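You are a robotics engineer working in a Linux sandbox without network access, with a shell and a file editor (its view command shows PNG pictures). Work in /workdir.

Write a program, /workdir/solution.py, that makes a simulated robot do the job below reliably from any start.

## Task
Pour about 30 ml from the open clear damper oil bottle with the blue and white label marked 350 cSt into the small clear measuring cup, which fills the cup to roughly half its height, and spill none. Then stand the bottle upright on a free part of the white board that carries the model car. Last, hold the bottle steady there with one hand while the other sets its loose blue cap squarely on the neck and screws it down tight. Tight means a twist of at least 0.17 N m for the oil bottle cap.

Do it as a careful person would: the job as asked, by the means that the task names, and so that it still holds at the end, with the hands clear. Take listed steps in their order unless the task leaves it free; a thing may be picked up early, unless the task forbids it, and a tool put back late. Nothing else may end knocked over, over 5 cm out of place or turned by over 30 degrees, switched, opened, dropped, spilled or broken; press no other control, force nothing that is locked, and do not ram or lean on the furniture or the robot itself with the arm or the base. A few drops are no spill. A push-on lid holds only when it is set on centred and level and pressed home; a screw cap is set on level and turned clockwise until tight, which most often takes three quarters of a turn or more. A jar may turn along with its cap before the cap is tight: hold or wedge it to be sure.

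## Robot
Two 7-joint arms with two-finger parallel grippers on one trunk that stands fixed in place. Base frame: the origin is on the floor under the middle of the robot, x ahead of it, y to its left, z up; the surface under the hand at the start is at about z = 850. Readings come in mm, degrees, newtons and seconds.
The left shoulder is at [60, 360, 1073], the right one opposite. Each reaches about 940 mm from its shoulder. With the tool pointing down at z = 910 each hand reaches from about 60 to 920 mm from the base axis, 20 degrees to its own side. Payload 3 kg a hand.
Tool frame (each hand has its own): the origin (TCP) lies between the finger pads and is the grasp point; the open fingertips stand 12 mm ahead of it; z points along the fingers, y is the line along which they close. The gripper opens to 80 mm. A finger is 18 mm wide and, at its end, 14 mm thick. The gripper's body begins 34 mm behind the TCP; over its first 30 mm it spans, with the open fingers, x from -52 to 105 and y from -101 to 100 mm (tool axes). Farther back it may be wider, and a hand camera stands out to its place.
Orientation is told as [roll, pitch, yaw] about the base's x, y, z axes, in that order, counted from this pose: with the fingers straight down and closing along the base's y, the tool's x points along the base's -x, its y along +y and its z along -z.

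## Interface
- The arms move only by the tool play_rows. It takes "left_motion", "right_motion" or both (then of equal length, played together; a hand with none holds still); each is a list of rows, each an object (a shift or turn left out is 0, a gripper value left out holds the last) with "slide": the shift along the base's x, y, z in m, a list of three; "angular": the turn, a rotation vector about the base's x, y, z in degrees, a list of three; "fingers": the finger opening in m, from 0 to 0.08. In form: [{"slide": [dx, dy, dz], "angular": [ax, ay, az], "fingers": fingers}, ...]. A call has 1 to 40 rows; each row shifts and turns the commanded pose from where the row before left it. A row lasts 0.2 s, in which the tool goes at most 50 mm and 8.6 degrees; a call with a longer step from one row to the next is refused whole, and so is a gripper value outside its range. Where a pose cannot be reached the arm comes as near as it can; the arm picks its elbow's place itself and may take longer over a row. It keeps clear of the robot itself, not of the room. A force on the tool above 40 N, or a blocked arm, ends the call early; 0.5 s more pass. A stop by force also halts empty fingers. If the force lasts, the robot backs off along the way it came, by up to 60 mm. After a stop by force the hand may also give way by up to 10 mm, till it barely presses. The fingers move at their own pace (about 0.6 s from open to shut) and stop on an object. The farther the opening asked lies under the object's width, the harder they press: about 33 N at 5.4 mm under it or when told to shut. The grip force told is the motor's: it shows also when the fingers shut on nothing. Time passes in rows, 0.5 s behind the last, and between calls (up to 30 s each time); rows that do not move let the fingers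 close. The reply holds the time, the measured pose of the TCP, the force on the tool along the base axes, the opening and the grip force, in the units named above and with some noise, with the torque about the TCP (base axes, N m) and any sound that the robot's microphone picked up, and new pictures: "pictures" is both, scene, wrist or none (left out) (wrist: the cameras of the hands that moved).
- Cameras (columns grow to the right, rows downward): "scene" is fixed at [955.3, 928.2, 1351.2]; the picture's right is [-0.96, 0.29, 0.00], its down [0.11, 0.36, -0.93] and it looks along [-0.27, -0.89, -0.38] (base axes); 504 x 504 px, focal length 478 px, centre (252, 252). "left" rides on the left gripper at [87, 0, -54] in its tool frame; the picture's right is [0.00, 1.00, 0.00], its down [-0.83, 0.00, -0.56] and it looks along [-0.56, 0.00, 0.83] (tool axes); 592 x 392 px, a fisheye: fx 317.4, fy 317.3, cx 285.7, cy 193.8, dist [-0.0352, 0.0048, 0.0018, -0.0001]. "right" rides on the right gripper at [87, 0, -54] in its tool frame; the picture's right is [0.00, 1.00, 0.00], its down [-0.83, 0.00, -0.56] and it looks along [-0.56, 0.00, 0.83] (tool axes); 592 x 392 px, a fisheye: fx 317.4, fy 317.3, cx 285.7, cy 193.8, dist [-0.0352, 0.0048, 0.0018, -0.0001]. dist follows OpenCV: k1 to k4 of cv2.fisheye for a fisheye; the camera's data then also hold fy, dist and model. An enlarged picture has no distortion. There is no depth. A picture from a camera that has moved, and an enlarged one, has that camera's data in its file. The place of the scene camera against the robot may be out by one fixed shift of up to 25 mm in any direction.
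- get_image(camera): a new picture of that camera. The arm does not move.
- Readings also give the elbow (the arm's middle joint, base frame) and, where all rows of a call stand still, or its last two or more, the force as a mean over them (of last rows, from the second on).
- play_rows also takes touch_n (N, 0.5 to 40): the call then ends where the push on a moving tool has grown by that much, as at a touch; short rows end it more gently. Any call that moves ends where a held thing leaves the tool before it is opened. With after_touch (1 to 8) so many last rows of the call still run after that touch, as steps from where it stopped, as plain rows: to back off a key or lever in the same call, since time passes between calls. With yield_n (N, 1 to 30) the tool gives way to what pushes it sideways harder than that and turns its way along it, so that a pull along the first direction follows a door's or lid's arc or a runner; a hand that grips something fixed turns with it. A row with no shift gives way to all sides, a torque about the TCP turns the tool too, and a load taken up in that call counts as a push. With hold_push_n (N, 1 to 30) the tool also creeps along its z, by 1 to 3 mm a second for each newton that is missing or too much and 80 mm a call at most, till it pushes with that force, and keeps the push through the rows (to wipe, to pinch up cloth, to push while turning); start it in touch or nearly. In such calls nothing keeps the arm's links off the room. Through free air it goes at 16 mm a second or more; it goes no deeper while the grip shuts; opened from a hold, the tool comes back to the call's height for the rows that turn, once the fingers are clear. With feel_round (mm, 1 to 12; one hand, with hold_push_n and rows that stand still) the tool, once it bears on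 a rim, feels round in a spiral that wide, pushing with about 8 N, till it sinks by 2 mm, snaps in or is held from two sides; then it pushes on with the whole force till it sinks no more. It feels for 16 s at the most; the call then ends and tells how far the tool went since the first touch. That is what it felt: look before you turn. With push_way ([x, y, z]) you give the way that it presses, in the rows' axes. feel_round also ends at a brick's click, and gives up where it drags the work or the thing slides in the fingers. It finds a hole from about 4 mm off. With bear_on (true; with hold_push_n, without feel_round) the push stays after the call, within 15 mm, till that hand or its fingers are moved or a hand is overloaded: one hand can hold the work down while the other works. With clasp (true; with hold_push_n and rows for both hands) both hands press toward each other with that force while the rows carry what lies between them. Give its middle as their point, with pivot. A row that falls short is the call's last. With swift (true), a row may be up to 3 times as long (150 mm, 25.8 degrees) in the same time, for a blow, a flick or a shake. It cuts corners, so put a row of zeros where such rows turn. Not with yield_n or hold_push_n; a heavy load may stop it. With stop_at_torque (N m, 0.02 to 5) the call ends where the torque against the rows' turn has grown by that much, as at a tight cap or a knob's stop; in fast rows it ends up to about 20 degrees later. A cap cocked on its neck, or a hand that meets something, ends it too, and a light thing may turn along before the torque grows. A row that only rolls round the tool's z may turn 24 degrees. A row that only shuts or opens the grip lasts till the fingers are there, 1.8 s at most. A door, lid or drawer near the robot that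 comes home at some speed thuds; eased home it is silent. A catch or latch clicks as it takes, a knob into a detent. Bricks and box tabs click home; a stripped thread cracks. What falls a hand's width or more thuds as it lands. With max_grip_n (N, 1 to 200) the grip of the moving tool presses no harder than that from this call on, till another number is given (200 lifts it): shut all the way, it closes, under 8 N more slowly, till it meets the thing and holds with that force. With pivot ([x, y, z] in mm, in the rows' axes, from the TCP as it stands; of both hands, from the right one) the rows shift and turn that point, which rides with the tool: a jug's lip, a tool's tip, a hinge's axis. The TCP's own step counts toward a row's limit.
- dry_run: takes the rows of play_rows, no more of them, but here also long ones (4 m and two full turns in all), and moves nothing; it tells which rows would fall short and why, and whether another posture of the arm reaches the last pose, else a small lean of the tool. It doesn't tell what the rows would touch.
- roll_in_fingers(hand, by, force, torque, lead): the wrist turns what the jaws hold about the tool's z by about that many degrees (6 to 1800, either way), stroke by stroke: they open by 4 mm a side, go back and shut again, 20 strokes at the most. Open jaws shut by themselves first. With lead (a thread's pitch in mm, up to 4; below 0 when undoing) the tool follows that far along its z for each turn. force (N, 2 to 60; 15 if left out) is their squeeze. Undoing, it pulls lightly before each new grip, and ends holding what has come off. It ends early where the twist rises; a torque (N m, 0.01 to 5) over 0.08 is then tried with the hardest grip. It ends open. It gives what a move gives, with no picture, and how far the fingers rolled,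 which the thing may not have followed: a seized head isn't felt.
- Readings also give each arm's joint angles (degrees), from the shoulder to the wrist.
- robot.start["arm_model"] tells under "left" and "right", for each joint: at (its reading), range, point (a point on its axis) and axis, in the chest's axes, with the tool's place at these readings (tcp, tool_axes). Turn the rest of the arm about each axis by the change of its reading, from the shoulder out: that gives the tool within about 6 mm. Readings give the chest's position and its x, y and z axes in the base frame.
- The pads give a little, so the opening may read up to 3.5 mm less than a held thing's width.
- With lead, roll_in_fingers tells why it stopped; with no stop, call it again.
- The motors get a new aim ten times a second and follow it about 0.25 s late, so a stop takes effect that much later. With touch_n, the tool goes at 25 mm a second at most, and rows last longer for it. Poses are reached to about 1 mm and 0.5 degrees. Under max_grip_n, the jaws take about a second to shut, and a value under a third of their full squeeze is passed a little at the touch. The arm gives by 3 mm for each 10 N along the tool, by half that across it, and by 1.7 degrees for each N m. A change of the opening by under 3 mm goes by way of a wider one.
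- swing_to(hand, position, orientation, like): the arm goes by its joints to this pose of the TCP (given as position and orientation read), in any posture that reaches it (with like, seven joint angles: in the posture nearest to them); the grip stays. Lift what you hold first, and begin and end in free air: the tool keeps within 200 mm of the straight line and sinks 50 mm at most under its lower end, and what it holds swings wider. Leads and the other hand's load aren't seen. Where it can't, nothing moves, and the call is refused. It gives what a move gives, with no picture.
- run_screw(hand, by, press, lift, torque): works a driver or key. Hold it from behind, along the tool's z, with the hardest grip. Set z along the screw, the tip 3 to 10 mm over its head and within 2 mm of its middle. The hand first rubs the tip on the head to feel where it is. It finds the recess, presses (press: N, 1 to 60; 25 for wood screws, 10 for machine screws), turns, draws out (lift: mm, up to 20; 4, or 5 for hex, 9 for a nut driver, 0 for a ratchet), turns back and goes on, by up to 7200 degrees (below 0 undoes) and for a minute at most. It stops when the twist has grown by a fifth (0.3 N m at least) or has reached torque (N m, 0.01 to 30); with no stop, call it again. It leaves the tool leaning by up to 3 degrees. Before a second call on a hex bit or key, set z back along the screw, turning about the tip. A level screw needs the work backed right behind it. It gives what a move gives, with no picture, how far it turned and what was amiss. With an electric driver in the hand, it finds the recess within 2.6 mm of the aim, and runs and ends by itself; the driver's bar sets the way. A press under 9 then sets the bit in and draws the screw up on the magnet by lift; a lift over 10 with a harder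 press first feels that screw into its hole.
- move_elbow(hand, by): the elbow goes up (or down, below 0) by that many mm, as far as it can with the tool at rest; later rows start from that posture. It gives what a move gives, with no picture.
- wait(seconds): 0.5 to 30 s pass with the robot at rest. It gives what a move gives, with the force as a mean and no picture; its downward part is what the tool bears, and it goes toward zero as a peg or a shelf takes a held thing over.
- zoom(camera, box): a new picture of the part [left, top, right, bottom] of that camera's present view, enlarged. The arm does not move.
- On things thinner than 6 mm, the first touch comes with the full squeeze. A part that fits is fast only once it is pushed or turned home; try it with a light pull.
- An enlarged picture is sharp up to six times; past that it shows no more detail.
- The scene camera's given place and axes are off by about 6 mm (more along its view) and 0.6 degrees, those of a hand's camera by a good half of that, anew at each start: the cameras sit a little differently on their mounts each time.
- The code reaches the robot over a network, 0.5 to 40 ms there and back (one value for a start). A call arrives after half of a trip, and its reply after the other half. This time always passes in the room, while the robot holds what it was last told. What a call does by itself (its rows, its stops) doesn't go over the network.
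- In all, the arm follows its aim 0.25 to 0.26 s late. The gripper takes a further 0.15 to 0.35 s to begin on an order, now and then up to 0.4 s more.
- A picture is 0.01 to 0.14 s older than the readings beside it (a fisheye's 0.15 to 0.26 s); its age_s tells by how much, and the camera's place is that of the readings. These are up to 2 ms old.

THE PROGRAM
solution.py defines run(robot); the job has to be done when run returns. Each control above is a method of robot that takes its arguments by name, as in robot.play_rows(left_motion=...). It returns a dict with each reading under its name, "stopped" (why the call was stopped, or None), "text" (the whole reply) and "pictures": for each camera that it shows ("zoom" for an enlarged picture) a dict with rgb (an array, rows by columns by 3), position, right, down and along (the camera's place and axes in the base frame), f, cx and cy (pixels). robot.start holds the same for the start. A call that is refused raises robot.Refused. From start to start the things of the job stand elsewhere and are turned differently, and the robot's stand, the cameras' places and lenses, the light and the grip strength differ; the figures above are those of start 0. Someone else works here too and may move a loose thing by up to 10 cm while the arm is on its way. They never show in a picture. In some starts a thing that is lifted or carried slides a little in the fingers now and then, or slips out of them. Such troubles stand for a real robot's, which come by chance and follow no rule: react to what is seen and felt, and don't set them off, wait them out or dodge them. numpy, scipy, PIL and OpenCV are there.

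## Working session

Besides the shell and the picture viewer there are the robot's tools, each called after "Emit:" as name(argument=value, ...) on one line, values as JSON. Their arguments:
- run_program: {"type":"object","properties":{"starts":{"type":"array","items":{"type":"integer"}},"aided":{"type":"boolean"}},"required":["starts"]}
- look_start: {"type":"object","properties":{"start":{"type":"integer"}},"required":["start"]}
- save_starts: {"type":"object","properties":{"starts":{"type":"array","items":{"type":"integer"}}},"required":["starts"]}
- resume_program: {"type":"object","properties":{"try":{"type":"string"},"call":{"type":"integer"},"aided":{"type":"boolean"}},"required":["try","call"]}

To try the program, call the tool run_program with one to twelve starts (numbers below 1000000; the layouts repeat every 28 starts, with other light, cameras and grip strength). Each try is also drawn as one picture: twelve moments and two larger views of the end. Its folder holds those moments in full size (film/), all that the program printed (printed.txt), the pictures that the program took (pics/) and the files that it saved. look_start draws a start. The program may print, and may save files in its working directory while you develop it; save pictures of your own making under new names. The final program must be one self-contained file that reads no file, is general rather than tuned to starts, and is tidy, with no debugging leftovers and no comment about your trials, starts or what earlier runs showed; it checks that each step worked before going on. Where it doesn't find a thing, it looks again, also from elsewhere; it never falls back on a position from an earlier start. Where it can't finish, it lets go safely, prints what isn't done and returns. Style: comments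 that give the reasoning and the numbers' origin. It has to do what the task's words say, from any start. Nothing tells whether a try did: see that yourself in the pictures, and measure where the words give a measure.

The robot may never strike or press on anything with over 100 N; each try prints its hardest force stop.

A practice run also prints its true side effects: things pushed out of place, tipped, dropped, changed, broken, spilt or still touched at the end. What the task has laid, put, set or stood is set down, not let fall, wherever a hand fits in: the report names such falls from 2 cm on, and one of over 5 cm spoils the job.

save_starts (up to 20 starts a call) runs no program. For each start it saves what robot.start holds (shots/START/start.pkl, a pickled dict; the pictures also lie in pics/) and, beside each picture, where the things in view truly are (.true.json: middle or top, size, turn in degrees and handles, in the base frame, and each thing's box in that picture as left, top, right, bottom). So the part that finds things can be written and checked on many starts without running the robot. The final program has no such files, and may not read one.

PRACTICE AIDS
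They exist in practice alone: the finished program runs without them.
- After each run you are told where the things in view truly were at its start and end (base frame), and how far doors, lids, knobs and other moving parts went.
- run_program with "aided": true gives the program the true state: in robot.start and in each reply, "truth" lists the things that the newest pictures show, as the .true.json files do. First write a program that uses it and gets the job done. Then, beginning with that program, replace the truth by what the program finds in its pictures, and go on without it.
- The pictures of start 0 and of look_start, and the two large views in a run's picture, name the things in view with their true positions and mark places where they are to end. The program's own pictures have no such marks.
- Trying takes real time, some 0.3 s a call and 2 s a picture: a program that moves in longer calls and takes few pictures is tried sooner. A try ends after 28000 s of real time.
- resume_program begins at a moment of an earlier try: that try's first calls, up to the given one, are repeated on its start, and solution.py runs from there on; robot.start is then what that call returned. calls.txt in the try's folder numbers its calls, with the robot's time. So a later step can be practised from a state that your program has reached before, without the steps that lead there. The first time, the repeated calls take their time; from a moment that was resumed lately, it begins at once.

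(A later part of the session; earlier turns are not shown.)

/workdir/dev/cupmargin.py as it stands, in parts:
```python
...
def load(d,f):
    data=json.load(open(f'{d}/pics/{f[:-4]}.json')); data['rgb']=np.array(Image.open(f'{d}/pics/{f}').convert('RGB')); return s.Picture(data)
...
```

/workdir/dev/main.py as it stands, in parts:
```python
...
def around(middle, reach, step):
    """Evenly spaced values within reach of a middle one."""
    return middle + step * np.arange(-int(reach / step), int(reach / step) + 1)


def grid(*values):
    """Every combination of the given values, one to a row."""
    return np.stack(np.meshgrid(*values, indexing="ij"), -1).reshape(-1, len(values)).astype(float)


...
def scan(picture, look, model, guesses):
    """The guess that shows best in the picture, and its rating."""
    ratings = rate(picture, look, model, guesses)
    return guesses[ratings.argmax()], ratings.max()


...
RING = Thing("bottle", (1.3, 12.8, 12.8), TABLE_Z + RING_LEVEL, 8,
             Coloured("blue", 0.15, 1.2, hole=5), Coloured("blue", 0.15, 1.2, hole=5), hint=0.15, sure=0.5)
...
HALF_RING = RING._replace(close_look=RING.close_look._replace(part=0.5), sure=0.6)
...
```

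View /workdir/view/a.png

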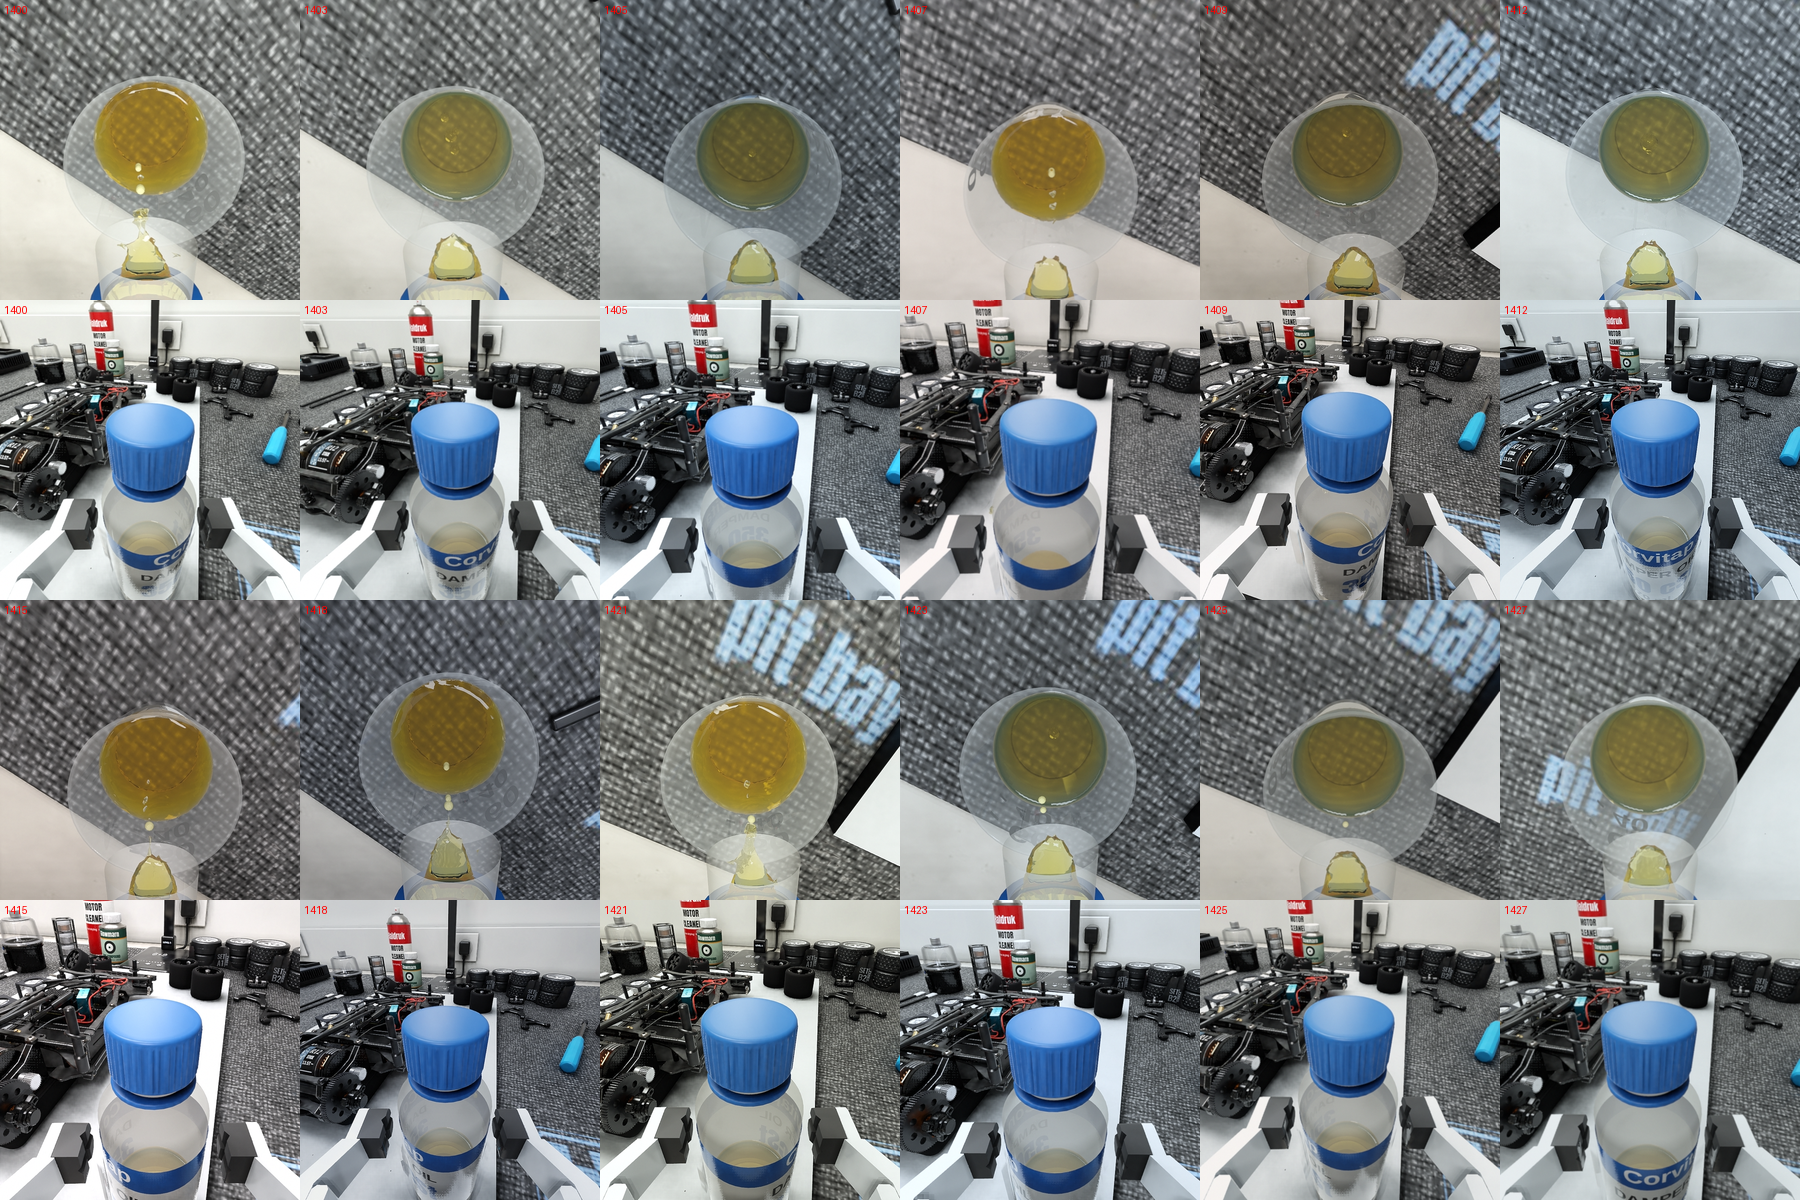

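```bash
cd /workdir && python - <<'E'
from PIL import Image, ImageDraw
import os,json,sys,numpy as np
sys.path.insert(0,'dev'); import main as s
from cupmargin import load
d='runs/034_start1409'
C=[l.split() for l in open(d+'/calls.txt') if l.strip()]
P=sorted(f for f in os.listdir(d+'/pics') if f.endswith('.png') and not f.startswith('000'))
at=dict(zip([int(c[0]) for c in C if c[3] in('get_image','zoom')],P))
W=Image.new('RGB',(1500,660))
for i,k in enumerate([23,28,30,33,38,41]):
    im=Image.open(d+'/pics/'+at[k]).convert('RGB').resize((500,330)); ImageDraw.Draw(im).text((4,4),f'call {k} '+at[k],fill=(255,0,0)); W.paste(im,(500*(i%3),330*(i//3)))
    p=load(d,at[k]); print(k,p.eye.round(0))
    if k in (23,28,30):
        G=s.grid(s.around(382,12,1.5),s.around(76,12,1.5),np.arange(930,1050,2))
        print('  ring',*s.scan(p,s.HALF_RING.close_look,s.RING.upright,G))
W.save('view/slip.png')
E
```

```text
23 [ 304.   16. 1025.]
  ring [380.5  70.  944. ] 0.9460956
28 [ 342.   43. 1024.]
  ring [383.5  70.  968. ] 0.9554593
30 [ 342.   44. 1107.]
  ring [ 383.5   73.  1046. ] 0.04014283
33 [ 342.   44. 1106.]
38 [ 274.   60. 1255.]
41 [ 296.   77. 1084.]
```

View /workdir/view/slip.png

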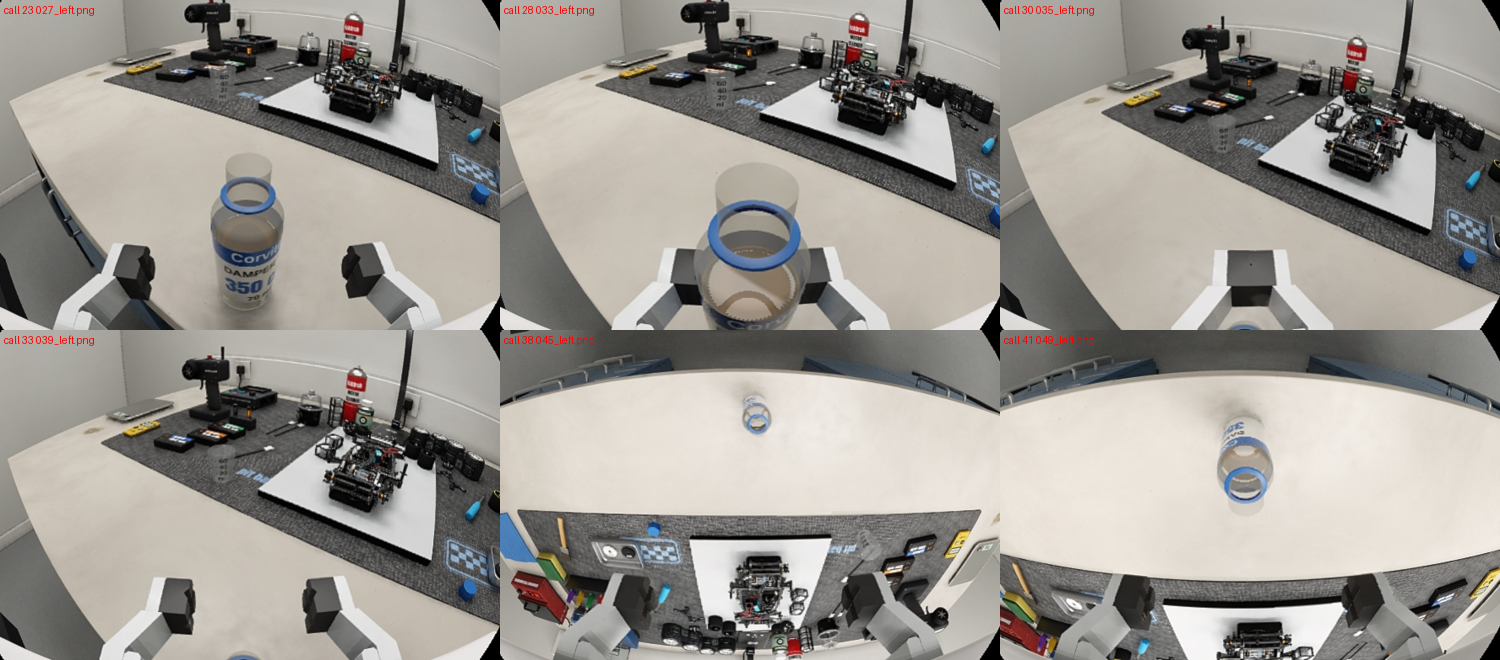

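Emit:
run_program(starts=[1401,1402,1404,1406,1408,1410,1411,1413])

```text
start 1401: the program ran to its end; ended at 217 s after 168 calls; force stops 0; side effects: none; picture: runs/035_start1401/film.png
truly, at the start (base frame, mm): damper oil bottle middle [525.0, -213.0, 905.0], turned 42.0 degrees; measuring cup middle [681.0, 371.0, 882.0], turned 18.0 degrees; set-up board middle [908.0, 50.0, 860.0], turned -90.0 degrees; rear axle middle [749.0, 42.0, 904.0], turned to 0.0 degrees (shut 0.0, open 360.0); oil bottle cap middle [680.0, -170.0, 861.0], turned -90.0 degrees; spur gear middle [760.0, -304.0, 859.0], turned -90.0 degrees; parts tray middle [760.0, -280.0, 863.0], turned -90.0 degrees; spur gear middle [760.0, -254.0, 859.0], turned -90.0 degrees; wheel hub middle [749.0, 4.0, 904.0], turned to 0.0 degrees (shut 0.0, open 360.0); cleaning swab middle [815.0, 302.0, 855.0], turned -22.0 degrees; plus battery lead middle [853.0, 78.0, 914.0]; dusting brush middle [738.0, -444.0, 858.0], turned -20.0 degrees; model car chassis middle [873.0, 50.0, 918.0], turned -90.0 degrees; gear grease lid middle [892.0, 156.0, 884.0], turned -87.0 degrees; battery pack middle [750.0, 470.0, 862.0], turned -83.0 degrees; jar holder middle [892.0, 156.0, 879.0], turned -108.0 degrees
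truly, at the end (base frame, mm): damper oil bottle middle [733.0, -62.0, 922.0], turned 60.0 degrees; measuring cup middle [681.0, 371.0, 882.0], turned 18.0 degrees; set-up board middle [908.0, 50.0, 860.0], turned -90.0 degrees; oil bottle cap middle [733.0, -62.0, 973.0], turned 61.0 degrees; wheel hub middle [749.0, 4.0, 904.0], turned to 0.0 degrees (shut 0.0, open 360.0); pinion gear middle [771.0, 17.0, 907.0], turned to -0.0 degrees (shut 0.0, open 360.0); rear axle middle [749.0, 42.0, 904.0], turned to 0.0 degrees (shut 0.0, open 360.0); spur gear middle [760.0, -254.0, 859.0], turned -90.0 degrees; parts tray middle [760.0, -280.0, 863.0], turned -90.0 degrees; plus battery plug middle [822.0, 85.0, 913.0], turned -69.0 degrees; model car chassis middle [873.0, 50.0, 918.0], turned -90.0 degrees; car stand middle [840.0, 56.0, 877.0], turned -90.0 degrees; plus battery lead middle [853.0, 78.0, 914.0]; minus battery lead middle [851.0, 69.0, 903.0]; spur gear middle [760.0, -304.0, 859.0], turned -90.0 degrees; tie rod middle [934.0, 33.0, 914.0], turned to -0.0 degrees (shut -15.0, open 15.0)
truly, parts that move: rear axle turns from 0 (shut) to 360 (open) degrees: 0 at the start, 0 to 0 on the way, 0 at the end; wheel hub turns from 0 (shut) to 360 (open) degrees: 0 at the start, 0 to 0 on the way, 0 at the end; tie rod turns from -15 (shut) to 15 (open) degrees: 0 at the start, 0 to 0 on the way, -0 at the end; lap timer reset key slides from 0 (shut) to 1 (open) mm: -0 at the start, -0 to -0 on the way, -0 at the end; steering knuckle turns from -8 (shut) to 95 (open) degrees: 0 at the start, 0 to 0 on the way, 0 at the end; pinion gear turns from 0 (shut) to 360 (open) degrees: -0 at the start, -0 to -0 on the way, -0 at the end; tie rod turns from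 -15 (shut) to 15 (open) degrees: -0 at the start, -0 to -0 on the way, -0 at the end; tie rod turns from -15 (shut) to 15 (open) degrees: 0 at the start, 0 to 0 on the way, 0 at the end
Poured about 30 ml.
The bottle stands on the board.
The cap is tight at 0.28 N m.

start 1402: the program ran to its end; ended at 211 s after 169 calls; force stops 0; side effects: none; picture: runs/035_start1402/film.png
truly, at the start (base frame, mm): damper oil bottle middle [379.0, 182.0, 905.0], turned -156.0 degrees; measuring cup middle [628.0, 481.0, 882.0], turned -95.0 degrees; set-up board middle [858.0, 100.0, 860.0], turned -90.0 degrees; oil bottle cap middle [630.0, -120.0, 861.0], turned -90.0 degrees; wheel hub middle [699.0, 54.0, 904.0], turned to 0.0 degrees (shut 0.0, open 360.0); rear axle middle [699.0, 92.0, 904.0], turned to 0.0 degrees (shut 0.0, open 360.0); battery pack middle [700.0, 520.0, 862.0], turned -83.0 degrees; spur gear middle [710.0, -204.0, 859.0], turned -90.0 degrees; parts tray middle [710.0, -230.0, 863.0], turned -90.0 degrees; battery pack middle [768.0, 475.0, 862.0], turned -86.0 degrees; spur gear middle [710.0, -254.0, 859.0], turned -90.0 degrees; model car chassis middle [823.0, 100.0, 918.0], turned -90.0 degrees; cleaning swab middle [765.0, 352.0, 855.0], turned -22.0 degrees; plus battery lead middle [803.0, 128.0, 914.0]; car stand middle [790.0, 106.0, 877.0], turned -90.0 degrees; battery pack middle [835.0, 470.0, 862.0], turned -93.0 degrees
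truly, at the end (base frame, mm): damper oil bottle middle [687.0, -16.0, 922.0], turned 160.0 degrees; measuring cup middle [628.0, 481.0, 882.0], turned -95.0 degrees; set-up board middle [858.0, 100.0, 860.0], turned -90.0 degrees; oil bottle cap middle [687.0, -16.0, 973.0], turned 60.0 degrees; wheel hub middle [699.0, 54.0, 904.0], turned to 0.0 degrees (shut 0.0, open 360.0); pinion gear middle [721.0, 67.0, 907.0], turned to -0.0 degrees (shut 0.0, open 360.0); rear axle middle [699.0, 92.0, 904.0], turned to 0.0 degrees (shut 0.0, open 360.0); spur gear middle [710.0, -204.0, 859.0], turned -90.0 degrees; parts tray middle [710.0, -230.0, 863.0], turned -90.0 degrees; plus battery plug middle [772.0, 135.0, 913.0], turned -69.0 degrees; model car chassis middle [823.0, 100.0, 918.0], turned -90.0 degrees; car stand middle [790.0, 106.0, 877.0], turned -90.0 degrees; plus battery lead middle [803.0, 128.0, 914.0]; minus battery lead middle [801.0, 119.0, 903.0]; spur gear middle [710.0, -254.0, 859.0], turned -90.0 degrees; tie rod middle [885.0, 83.0, 914.0], turned to -0.0 degrees (shut -15.0, open 15.0)
truly, parts that move: wheel hub turns from 0 (shut) to 360 (open) degrees: 0 at the start, 0 to 0 on the way, 0 at the end; rear axle turns from 0 (shut) to 360 (open) degrees: 0 at the start, 0 to 0 on the way, 0 at the end; lap timer reset key slides from 0 (shut) to 1 (open) mm: -0 at the start, -0 to -0 on the way, -0 at the end; transmitter steering wheel turns from 0 (shut) to 35 (open) degrees: 0 at the start, 0 to 0 on the way, 0 at the end; transmitter power switch slides from 0 (shut) to 10 (open) mm: 0 at the start, 0 to 0 on the way, 0 at the end; pinion gear turns from 0 (shut) to 360 (open) degrees: -0 at the start, -0 to -0 on the way, -0 at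 the end; lap timer start key slides from 0 (shut) to 1 (open) mm: -0 at the start, -0 to -0 on the way, -0 at the end; tie rod turns from -15 (shut) to 15 (open) degrees: -0 at the start, -0 to -0 on the way, -0 at the end
Poured about 31 ml.
The bottle stands on the board.
The cap is tight at 0.30 N m.

start 1404: the program ran to its end; ended at 225 s after 165 calls; force stops 0; side effects: none; picture: runs/035_start1404/film.png
truly, at the start (base frame, mm): damper oil bottle middle [514.0, 74.0, 905.0], turned 38.0 degrees; measuring cup middle [663.0, 309.0, 882.0], turned 99.0 degrees; set-up board middle [858.0, 100.0, 860.0], turned -90.0 degrees; oil bottle cap middle [630.0, -120.0, 861.0], turned -90.0 degrees; battery pack middle [700.0, 520.0, 862.0], turned -83.0 degrees; cleaning swab middle [765.0, 352.0, 855.0], turned -22.0 degrees; spur gear middle [710.0, -204.0, 859.0], turned -90.0 degrees; parts tray middle [710.0, -230.0, 863.0], turned -90.0 degrees; spur gear middle [710.0, -254.0, 859.0], turned -90.0 degrees; battery pack middle [768.0, 475.0, 862.0], turned -86.0 degrees; rear axle middle [699.0, 92.0, 904.0], turned to 0.0 degrees (shut 0.0, open 360.0); pinion gear middle [721.0, 67.0, 907.0], turned to -0.0 degrees (shut 0.0, open 360.0); wheel hub middle [699.0, 54.0, 904.0], turned to 0.0 degrees (shut 0.0, open 360.0); plus battery lead middle [803.0, 128.0, 914.0]; dusting brush middle [688.0, -394.0, 858.0], turned -20.0 degrees; battery pack middle [835.0, 470.0, 862.0], turned -93.0 degrees
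truly, at the end (base frame, mm): damper oil bottle middle [687.0, -16.0, 922.0], turned 7.0 degrees; measuring cup middle [663.0, 309.0, 882.0], turned 99.0 degrees; set-up board middle [858.0, 100.0, 860.0], turned -90.0 degrees; oil bottle cap middle [687.0, -16.0, 973.0], turned 68.0 degrees; wheel hub middle [699.0, 54.0, 904.0], turned to 0.0 degrees (shut 0.0, open 360.0); pinion gear middle [721.0, 67.0, 907.0], turned to -0.0 degrees (shut 0.0, open 360.0); rear axle middle [699.0, 92.0, 904.0], turned to 0.0 degrees (shut 0.0, open 360.0); spur gear middle [710.0, -204.0, 859.0], turned -90.0 degrees; parts tray middle [710.0, -230.0, 863.0], turned -90.0 degrees; plus battery plug middle [772.0, 135.0, 913.0], turned -69.0 degrees; car stand middle [790.0, 106.0, 877.0], turned -90.0 degrees; model car chassis middle [823.0, 100.0, 918.0], turned -90.0 degrees; plus battery lead middle [803.0, 128.0, 914.0]; minus battery lead middle [801.0, 119.0, 903.0]; spur gear middle [710.0, -254.0, 859.0], turned -90.0 degrees; tie rod middle [885.0, 83.0, 914.0], turned to -0.0 degrees (shut -15.0, open 15.0)
truly, parts that move: rear axle turns from 0 (shut) to 360 (open) degrees: 0 at the start, 0 to 0 on the way, 0 at the end; pinion gear turns from 0 (shut) to 360 (open) degrees: -0 at the start, -0 to -0 on the way, -0 at the end; wheel hub turns from 0 (shut) to 360 (open) degrees: 0 at the start, 0 to 0 on the way, 0 at the end; tie rod turns from -15 (shut) to 15 (open) degrees: 0 at the start, 0 to 0 on the way, 0 at the end; tie rod turns from -15 (shut) to 15 (open) degrees: -0 at the start, -0 to -0 on the way, -0 at the end; car power switch slides from 0 (shut) to 4 (open) mm: 0 at the start, 0 to 0 on the way, 0 at the end; tie rod turns from -15 (shut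) to 15 (open) degrees: 0 at the start, 0 to 0 on the way, -0 at the end; stub axle turns from 0 (shut) to 360 (open) degrees: -0 at the start, -0 to -0 on the way, -0 at the end
Poured about 29 ml.
The bottle stands on the board.
The cap is tight at 0.28 N m.

start 1406: the program ran to its end; ended at 212 s after 165 calls; force stops 0; side effects: none; picture: runs/035_start1406/film.png
truly, at the start (base frame, mm): damper oil bottle middle [425.0, -14.0, 905.0], turned 62.0 degrees; measuring cup middle [574.0, 459.0, 882.0], turned 155.0 degrees; set-up board middle [808.0, 100.0, 860.0], turned -90.0 degrees; oil bottle cap middle [580.0, -120.0, 861.0], turned -90.0 degrees; rear axle middle [649.0, 92.0, 904.0], turned to 0.0 degrees (shut 0.0, open 360.0); wheel hub middle [649.0, 54.0, 904.0], turned to 0.0 degrees (shut 0.0, open 360.0); cleaning swab middle [715.0, 352.0, 855.0], turned -22.0 degrees; battery pack middle [650.0, 520.0, 862.0], turned -83.0 degrees; spur gear middle [660.0, -204.0, 859.0], turned -90.0 degrees; parts tray middle [660.0, -230.0, 863.0], turned -90.0 degrees; plus battery lead middle [753.0, 128.0, 914.0]; spur gear middle [660.0, -254.0, 859.0], turned -90.0 degrees; battery pack middle [718.0, 475.0, 862.0], turned -86.0 degrees
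truly, at the end (base frame, mm): damper oil bottle middle [632.0, -17.0, 922.0], turned 56.0 degrees; measuring cup middle [574.0, 459.0, 882.0], turned 155.0 degrees; set-up board middle [808.0, 100.0, 860.0], turned -90.0 degrees; oil bottle cap middle [632.0, -17.0, 973.0], turned 64.0 degrees; wheel hub middle [649.0, 54.0, 904.0], turned to 0.0 degrees (shut 0.0, open 360.0); pinion gear middle [671.0, 67.0, 907.0], turned to -0.0 degrees (shut 0.0, open 360.0); rear axle middle [649.0, 92.0, 904.0], turned to 0.0 degrees (shut 0.0, open 360.0); spur gear middle [660.0, -204.0, 859.0], turned -90.0 degrees; parts tray middle [660.0, -230.0, 863.0], turned -90.0 degrees; plus battery plug middle [722.0, 135.0, 913.0], turned -69.0 degrees; model car chassis middle [773.0, 100.0, 918.0], turned -90.0 degrees; car stand middle [740.0, 106.0, 877.0], turned -90.0 degrees; plus battery lead middle [753.0, 128.0, 914.0]; minus battery lead middle [751.0, 119.0, 903.0]; spur gear middle [660.0, -254.0, 859.0], turned -90.0 degrees; tie rod middle [834.0, 83.0, 914.0], turned to -0.0 degrees (shut -15.0, open 15.0)
truly, parts that move: rear axle turns from 0 (shut) to 360 (open) degrees: 0 at the start, 0 to 0 on the way, 0 at the end; wheel hub turns from 0 (shut) to 360 (open) degrees: 0 at the start, 0 to 0 on the way, 0 at the end; tie rod turns from -15 (shut) to 15 (open) degrees: 0 at the start, 0 to 0 on the way, -0 at the end; tie rod turns from -15 (shut) to 15 (open) degrees: 0 at the start, 0 to 0 on the way, 0 at the end; tie rod turns from -15 (shut) to 15 (open) degrees: -0 at the start, -0 to -0 on the way, -0 at the end; pinion gear turns from 0 (shut) to 360 (open) degrees: -0 at the start, -0 to -0 on the way, -0 at the end; lap timer reset key slides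 from 0 (shut) to 1 (open) mm: -0 at the start, -0 to -0 on the way, -0 at the end; lap timer start key slides from 0 (shut) to 1 (open) mm: -0 at the start, -0 to -0 on the way, -0 at the end
Poured about 30 ml.
The bottle stands on the board.
The cap is tight at 0.26 N m.

start 1408: the program ran to its end; ended at 209 s after 169 calls; force stops 0; side effects: none; picture: runs/035_start1408/film.png
truly, at the start (base frame, mm): damper oil bottle middle [417.0, 188.0, 905.0], turned 70.0 degrees; measuring cup middle [660.0, 360.0, 882.0], turned -102.0 degrees; set-up board middle [858.0, 50.0, 860.0], turned -90.0 degrees; battery pack middle [700.0, 470.0, 862.0], turned -83.0 degrees; oil bottle cap middle [630.0, -170.0, 861.0], turned -90.0 degrees; battery pack middle [768.0, 425.0, 862.0], turned -86.0 degrees; wheel hub middle [699.0, 4.0, 904.0], turned to 0.0 degrees (shut 0.0, open 360.0); cleaning swab middle [765.0, 302.0, 855.0], turned -22.0 degrees; rear axle middle [699.0, 42.0, 904.0], turned to 0.0 degrees (shut 0.0, open 360.0); battery pack middle [835.0, 420.0, 862.0], turned -93.0 degrees; transmitter power switch middle [905.0, 538.0, 1043.0], slid to 0.0 (shut 0.0, open 10.0); transmitter steering wheel middle [867.0, 580.0, 1005.0], turned to 0.0 degrees (shut 0.0, open 35.0); spur gear middle [710.0, -254.0, 859.0], turned -90.0 degrees; lap timer reset key middle [708.0, 627.0, 866.0], slid to -0.0 (shut 0.0, open 1.0)
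truly, at the end (base frame, mm): damper oil bottle middle [676.0, -71.0, 922.0], turned 16.0 degrees; measuring cup middle [660.0, 360.0, 882.0], turned -102.0 degrees; set-up board middle [858.0, 50.0, 860.0], turned -90.0 degrees; oil bottle cap middle [676.0, -71.0, 973.0], turned 67.0 degrees; wheel hub middle [699.0, 4.0, 904.0], turned to 0.0 degrees (shut 0.0, open 360.0); pinion gear middle [721.0, 17.0, 907.0], turned to -0.0 degrees (shut 0.0, open 360.0); rear axle middle [699.0, 42.0, 904.0], turned to 0.0 degrees (shut 0.0, open 360.0); spur gear middle [710.0, -254.0, 859.0], turned -90.0 degrees; parts tray middle [710.0, -280.0, 863.0], turned -90.0 degrees; plus battery plug middle [772.0, 85.0, 913.0], turned -69.0 degrees; spur gear middle [710.0, -304.0, 859.0], turned -90.0 degrees; model car chassis middle [823.0, 50.0, 918.0], turned -90.0 degrees; plus battery lead middle [803.0, 78.0, 914.0]; minus battery lead middle [801.0, 69.0, 903.0]; car stand middle [790.0, 56.0, 877.0], turned -90.0 degrees; minus battery plug middle [779.0, 80.0, 891.0], turned -127.0 degrees
truly, parts that move: wheel hub turns from 0 (shut) to 360 (open) degrees: 0 at the start, 0 to 0 on the way, 0 at the end; rear axle turns from 0 (shut) to 360 (open) degrees: 0 at the start, 0 to 0 on the way, 0 at the end; transmitter power switch slides from 0 (shut) to 10 (open) mm: 0 at the start, 0 to 0 on the way, 0 at the end; transmitter steering wheel turns from 0 (shut) to 35 (open) degrees: 0 at the start, 0 to 0 on the way, 0 at the end; lap timer reset key slides from 0 (shut) to 1 (open) mm: -0 at the start, -0 to -0 on the way, -0 at the end; pinion gear turns from 0 (shut) to 360 (open) degrees: -0 at the start, -0 to -0 on the way, -0 at the end; steering knuckle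 turns from -8 (shut) to 95 (open) degrees: 0 at the start, 0 to 0 on the way, 0 at the end; tie rod turns from -15 (shut) to 15 (open) degrees: -0 at the start, -0 to -0 on the way, -0 at the end
Poured about 32 ml.
The bottle stands on the board.
The cap is tight at 0.30 N m.

start 1410: the program ran to its end; ended at 212 s after 167 calls; force stops 0; side effects: none; picture: runs/035_start1410/film.png
truly, at the start (base frame, mm): damper oil bottle middle [500.0, 257.0, 905.0], turned 53.0 degrees; measuring cup middle [663.0, 388.0, 882.0], turned 114.0 degrees; set-up board middle [858.0, 100.0, 860.0], turned -90.0 degrees; wheel hub middle [699.0, 54.0, 904.0], turned to 0.0 degrees (shut 0.0, open 360.0); rear axle middle [699.0, 92.0, 904.0], turned to 0.0 degrees (shut 0.0, open 360.0); oil bottle cap middle [630.0, -120.0, 861.0], turned -90.0 degrees; battery pack middle [700.0, 520.0, 862.0], turned -83.0 degrees
truly, at the end (base frame, mm): damper oil bottle middle [682.0, -15.0, 922.0], turned 1.0 degrees; measuring cup middle [663.0, 388.0, 882.0], turned 114.0 degrees; set-up board middle [858.0, 100.0, 860.0], turned -90.0 degrees; oil bottle cap middle [682.0, -15.0, 973.0], turned 52.0 degrees; wheel hub middle [699.0, 54.0, 904.0], turned to 0.0 degrees (shut 0.0, open 360.0); pinion gear middle [721.0, 67.0, 907.0], turned to -0.0 degrees (shut 0.0, open 360.0); rear axle middle [699.0, 92.0, 904.0], turned to 0.0 degrees (shut 0.0, open 360.0); spur gear middle [710.0, -204.0, 859.0], turned -90.0 degrees; parts tray middle [710.0, -230.0, 863.0], turned -90.0 degrees; plus battery plug middle [772.0, 135.0, 913.0], turned -69.0 degrees; model car chassis middle [823.0, 100.0, 918.0], turned -90.0 degrees; car stand middle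 [790.0, 106.0, 877.0], turned -90.0 degrees; plus battery lead middle [803.0, 128.0, 914.0]; minus battery lead middle [801.0, 119.0, 903.0]; spur gear middle [710.0, -254.0, 859.0], turned -90.0 degrees; tie rod middle [885.0, 83.0, 914.0], turned to -0.0 degrees (shut -15.0, open 15.0)
truly, parts that move: wheel hub turns from 0 (shut) to 360 (open) degrees: 0 at the start, 0 to 0 on the way, 0 at the end; rear axle turns from 0 (shut) to 360 (open) degrees: 0 at the start, 0 to 0 on the way, 0 at the end; tie rod turns from -15 (shut) to 15 (open) degrees: 0 at the start, 0 to 0 on the way, -0 at the end; pinion gear turns from 0 (shut) to 360 (open) degrees: -0 at the start, -0 to -0 on the way, -0 at the end; stub axle turns from 0 (shut) to 360 (open) degrees: -0 at the start, -0 to -0 on the way, -0 at the end; tie rod turns from -15 (shut) to 15 (open) degrees: -0 at the start, -0 to -0 on the way, -0 at the end; tie rod turns from -15 (shut) to 15 (open) degrees: 0 at the start, 0 to 0 on the way, 0 at the end
Poured about 30 ml.
The bottle stands on the board.
The cap is tight at 0.28 N m.

start 1411: the program ran to its end; ended at 212 s after 166 calls; force stops 0; side effects: none; picture: runs/035_start1411/film.png
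truly, at the start (base frame, mm): damper oil bottle middle [460.0, -14.0, 905.0], turned 57.0 degrees; measuring cup middle [652.0, 371.0, 882.0], turned 6.0 degrees; set-up board middle [858.0, 100.0, 860.0], turned -90.0 degrees; oil bottle cap middle [630.0, -120.0, 861.0], turned -90.0 degrees; cleaning swab middle [765.0, 352.0, 855.0], turned -22.0 degrees; rear axle middle [699.0, 92.0, 904.0], turned to 0.0 degrees (shut 0.0, open 360.0); battery pack middle [700.0, 520.0, 862.0], turned -83.0 degrees; battery pack middle [768.0, 475.0, 862.0], turned -86.0 degrees; plus battery lead middle [803.0, 128.0, 914.0]; gear grease lid middle [842.0, 206.0, 884.0], turned -87.0 degrees; transmitter power switch middle [905.0, 588.0, 1043.0], slid to 0.0 (shut 0.0, open 10.0); pinion gear middle [721.0, 67.0, 907.0], turned to -0.0 degrees (shut 0.0, open 360.0); spur gear middle [710.0, -204.0, 859.0], turned -90.0 degrees; parts tray middle [710.0, -230.0, 863.0], turned -90.0 degrees; wheel hub middle [699.0, 54.0, 904.0], turned to 0.0 degrees (shut 0.0, open 360.0); jar holder middle [842.0, 206.0, 879.0], turned -108.0 degrees
truly, at the end (base frame, mm): damper oil bottle middle [684.0, -15.0, 922.0], turned 50.0 degrees; measuring cup middle [652.0, 371.0, 882.0], turned 6.0 degrees; set-up board middle [858.0, 100.0, 860.0], turned -90.0 degrees; oil bottle cap middle [684.0, -15.0, 973.0], turned 64.0 degrees; wheel hub middle [699.0, 54.0, 904.0], turned to 0.0 degrees (shut 0.0, open 360.0); pinion gear middle [721.0, 67.0, 907.0], turned to -0.0 degrees (shut 0.0, open 360.0); rear axle middle [699.0, 92.0, 904.0], turned to 0.0 degrees (shut 0.0, open 360.0); spur gear middle [710.0, -204.0, 859.0], turned -90.0 degrees; parts tray middle [710.0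, -230.0, 863.0], turned -90.0 degrees; plus battery plug middle [772.0, 135.0, 913.0], turned -69.0 degrees; model car chassis middle [823.0, 100.0, 918.0], turned -90.0 degrees; car stand middle [790.0, 106.0, 877.0], turned -90.0 degrees; plus battery lead middle [803.0, 128.0, 914.0]; minus battery lead middle [801.0, 119.0, 903.0]; spur gear middle [710.0, -254.0, 859.0], turned -90.0 degrees; tie rod middle [885.0, 83.0, 914.0], turned to -0.0 degrees (shut -15.0, open 15.0)
truly, parts that move: rear axle turns from 0 (shut) to 360 (open) degrees: 0 at the start, 0 to 0 on the way, 0 at the end; transmitter power switch slides from 0 (shut) to 10 (open) mm: 0 at the start, 0 to 0 on the way, 0 at the end; pinion gear turns from 0 (shut) to 360 (open) degrees: -0 at the start, -0 to -0 on the way, -0 at the end; wheel hub turns from 0 (shut) to 360 (open) degrees: 0 at the start, 0 to 0 on the way, 0 at the end; tie rod turns from -15 (shut) to 15 (open) degrees: 0 at the start, 0 to 0 on the way, 0 at the end; tie rod turns from -15 (shut) to 15 (open) degrees: -0 at the start, -0 to -0 on the way, -0 at the end; tie rod turns from -15 (shut) to 15 (open) degrees: 0 at the start, 0 to 0 on the way, -0 at the end; car power switch slides from 0 (shut) to 4 (open) mm: 0 at the start, 0 to 0 on the way, 0 at the end
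Poured about 30 ml.
The bottle stands on the board.
The cap is tight at 0.27 N m.

start 1413: the program ran to its end; ended at 217 s after 168 calls; force stops 0; side effects: none; picture: runs/035_start1413/film.png
truly, at the start (base frame, mm): damper oil bottle middle [396.0, -22.0, 905.0], turned 39.0 degrees; measuring cup middle [628.0, 402.0, 882.0], turned -172.0 degrees; set-up board middle [858.0, 50.0, 860.0], turned -90.0 degrees; oil bottle cap middle [630.0, -170.0, 861.0], turned -90.0 degrees; spur gear middle [710.0, -254.0, 859.0], turned -90.0 degrees; wheel hub middle [699.0, 4.0, 904.0], turned to 0.0 degrees (shut 0.0, open 360.0); parts tray middle [710.0, -280.0, 863.0], turned -90.0 degrees; pinion gear middle [721.0, 17.0, 907.0], turned to -0.0 degrees (shut 0.0, open 360.0); spur gear middle [710.0, -304.0, 859.0], turned -90.0 degrees; cleaning swab middle [765.0, 302.0, 855.0], turned -22.0 degrees; rear axle middle [699.0, 42.0, 904.0], turned to 0.0 degrees (shut 0.0, open 360.0); battery pack middle [768.0, 425.0, 862.0], turned -86.0 degrees; battery pack middle [700.0, 470.0, 862.0], turned -83.0 degrees; plus battery lead middle [803.0, 78.0, 914.0]; gear grease lid middle [842.0, 156.0, 884.0], turned -87.0 degrees; nut driver middle [906.0, -216.0, 862.0], turned 65.0 degrees
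truly, at the end (base frame, mm): damper oil bottle middle [679.0, -66.0, 922.0], turned 32.0 degrees; measuring cup middle [628.0, 402.0, 882.0], turned -172.0 degrees; set-up board middle [858.0, 50.0, 860.0], turned -90.0 degrees; oil bottle cap middle [679.0, -66.0, 973.0], turned 60.0 degrees; wheel hub middle [699.0, 4.0, 904.0], turned to 0.0 degrees (shut 0.0, open 360.0); pinion gear middle [721.0, 17.0, 907.0], turned to -0.0 degrees (shut 0.0, open 360.0); rear axle middle [699.0, 42.0, 904.0], turned to 0.0 degrees (shut 0.0, open 360.0); spur gear middle [710.0, -254.0, 859.0], turned -90.0 degrees; parts tray middle [710.0, -280.0, 863.0], turned -90.0 degrees; plus battery plug middle [772.0, 85.0, 913.0], turned -69.0 degrees; model car chassis middle [823.0, 50.0, 918.0], turned -90.0 degrees; plus battery lead middle [803.0, 78.0, 914.0]; minus battery lead middle [801.0, 69.0, 903.0]; car stand middle [790.0, 56.0, 877.0], turned -90.0 degrees; spur gear middle [710.0, -304.0, 859.0], turned -90.0 degrees; tie rod middle [884.0, 33.0, 914.0], turned to -0.0 degrees (shut -15.0, open 15.0)
truly, parts that move: wheel hub turns from 0 (shut) to 360 (open) degrees: 0 at the start, 0 to 0 on the way, 0 at the end; pinion gear turns from 0 (shut) to 360 (open) degrees: -0 at the start, -0 to -0 on the way, -0 at the end; rear axle turns from 0 (shut) to 360 (open) degrees: 0 at the start, 0 to 0 on the way, 0 at the end; lap timer reset key slides from 0 (shut) to 1 (open) mm: -0 at the start, -0 to -0 on the way, -0 at the end; lap timer start key slides from 0 (shut) to 1 (open) mm: -0 at the start, -0 to -0 on the way, -0 at the end; steering knuckle turns from -8 (shut) to 95 (open) degrees: 0 at the start, 0 to 0 on the way, 0 at the end; tie rod turns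 from -15 (shut) to 15 (open) degrees: -0 at the start, -0 to -0 on the way, -0 at the end; stub axle turns from 0 (shut) to 360 (open) degrees: -0 at the start, -0 to -0 on the way, -0 at the end
Poured about 30 ml.
The bottle stands on the board.
The cap is tight at 0.30 N m.
```

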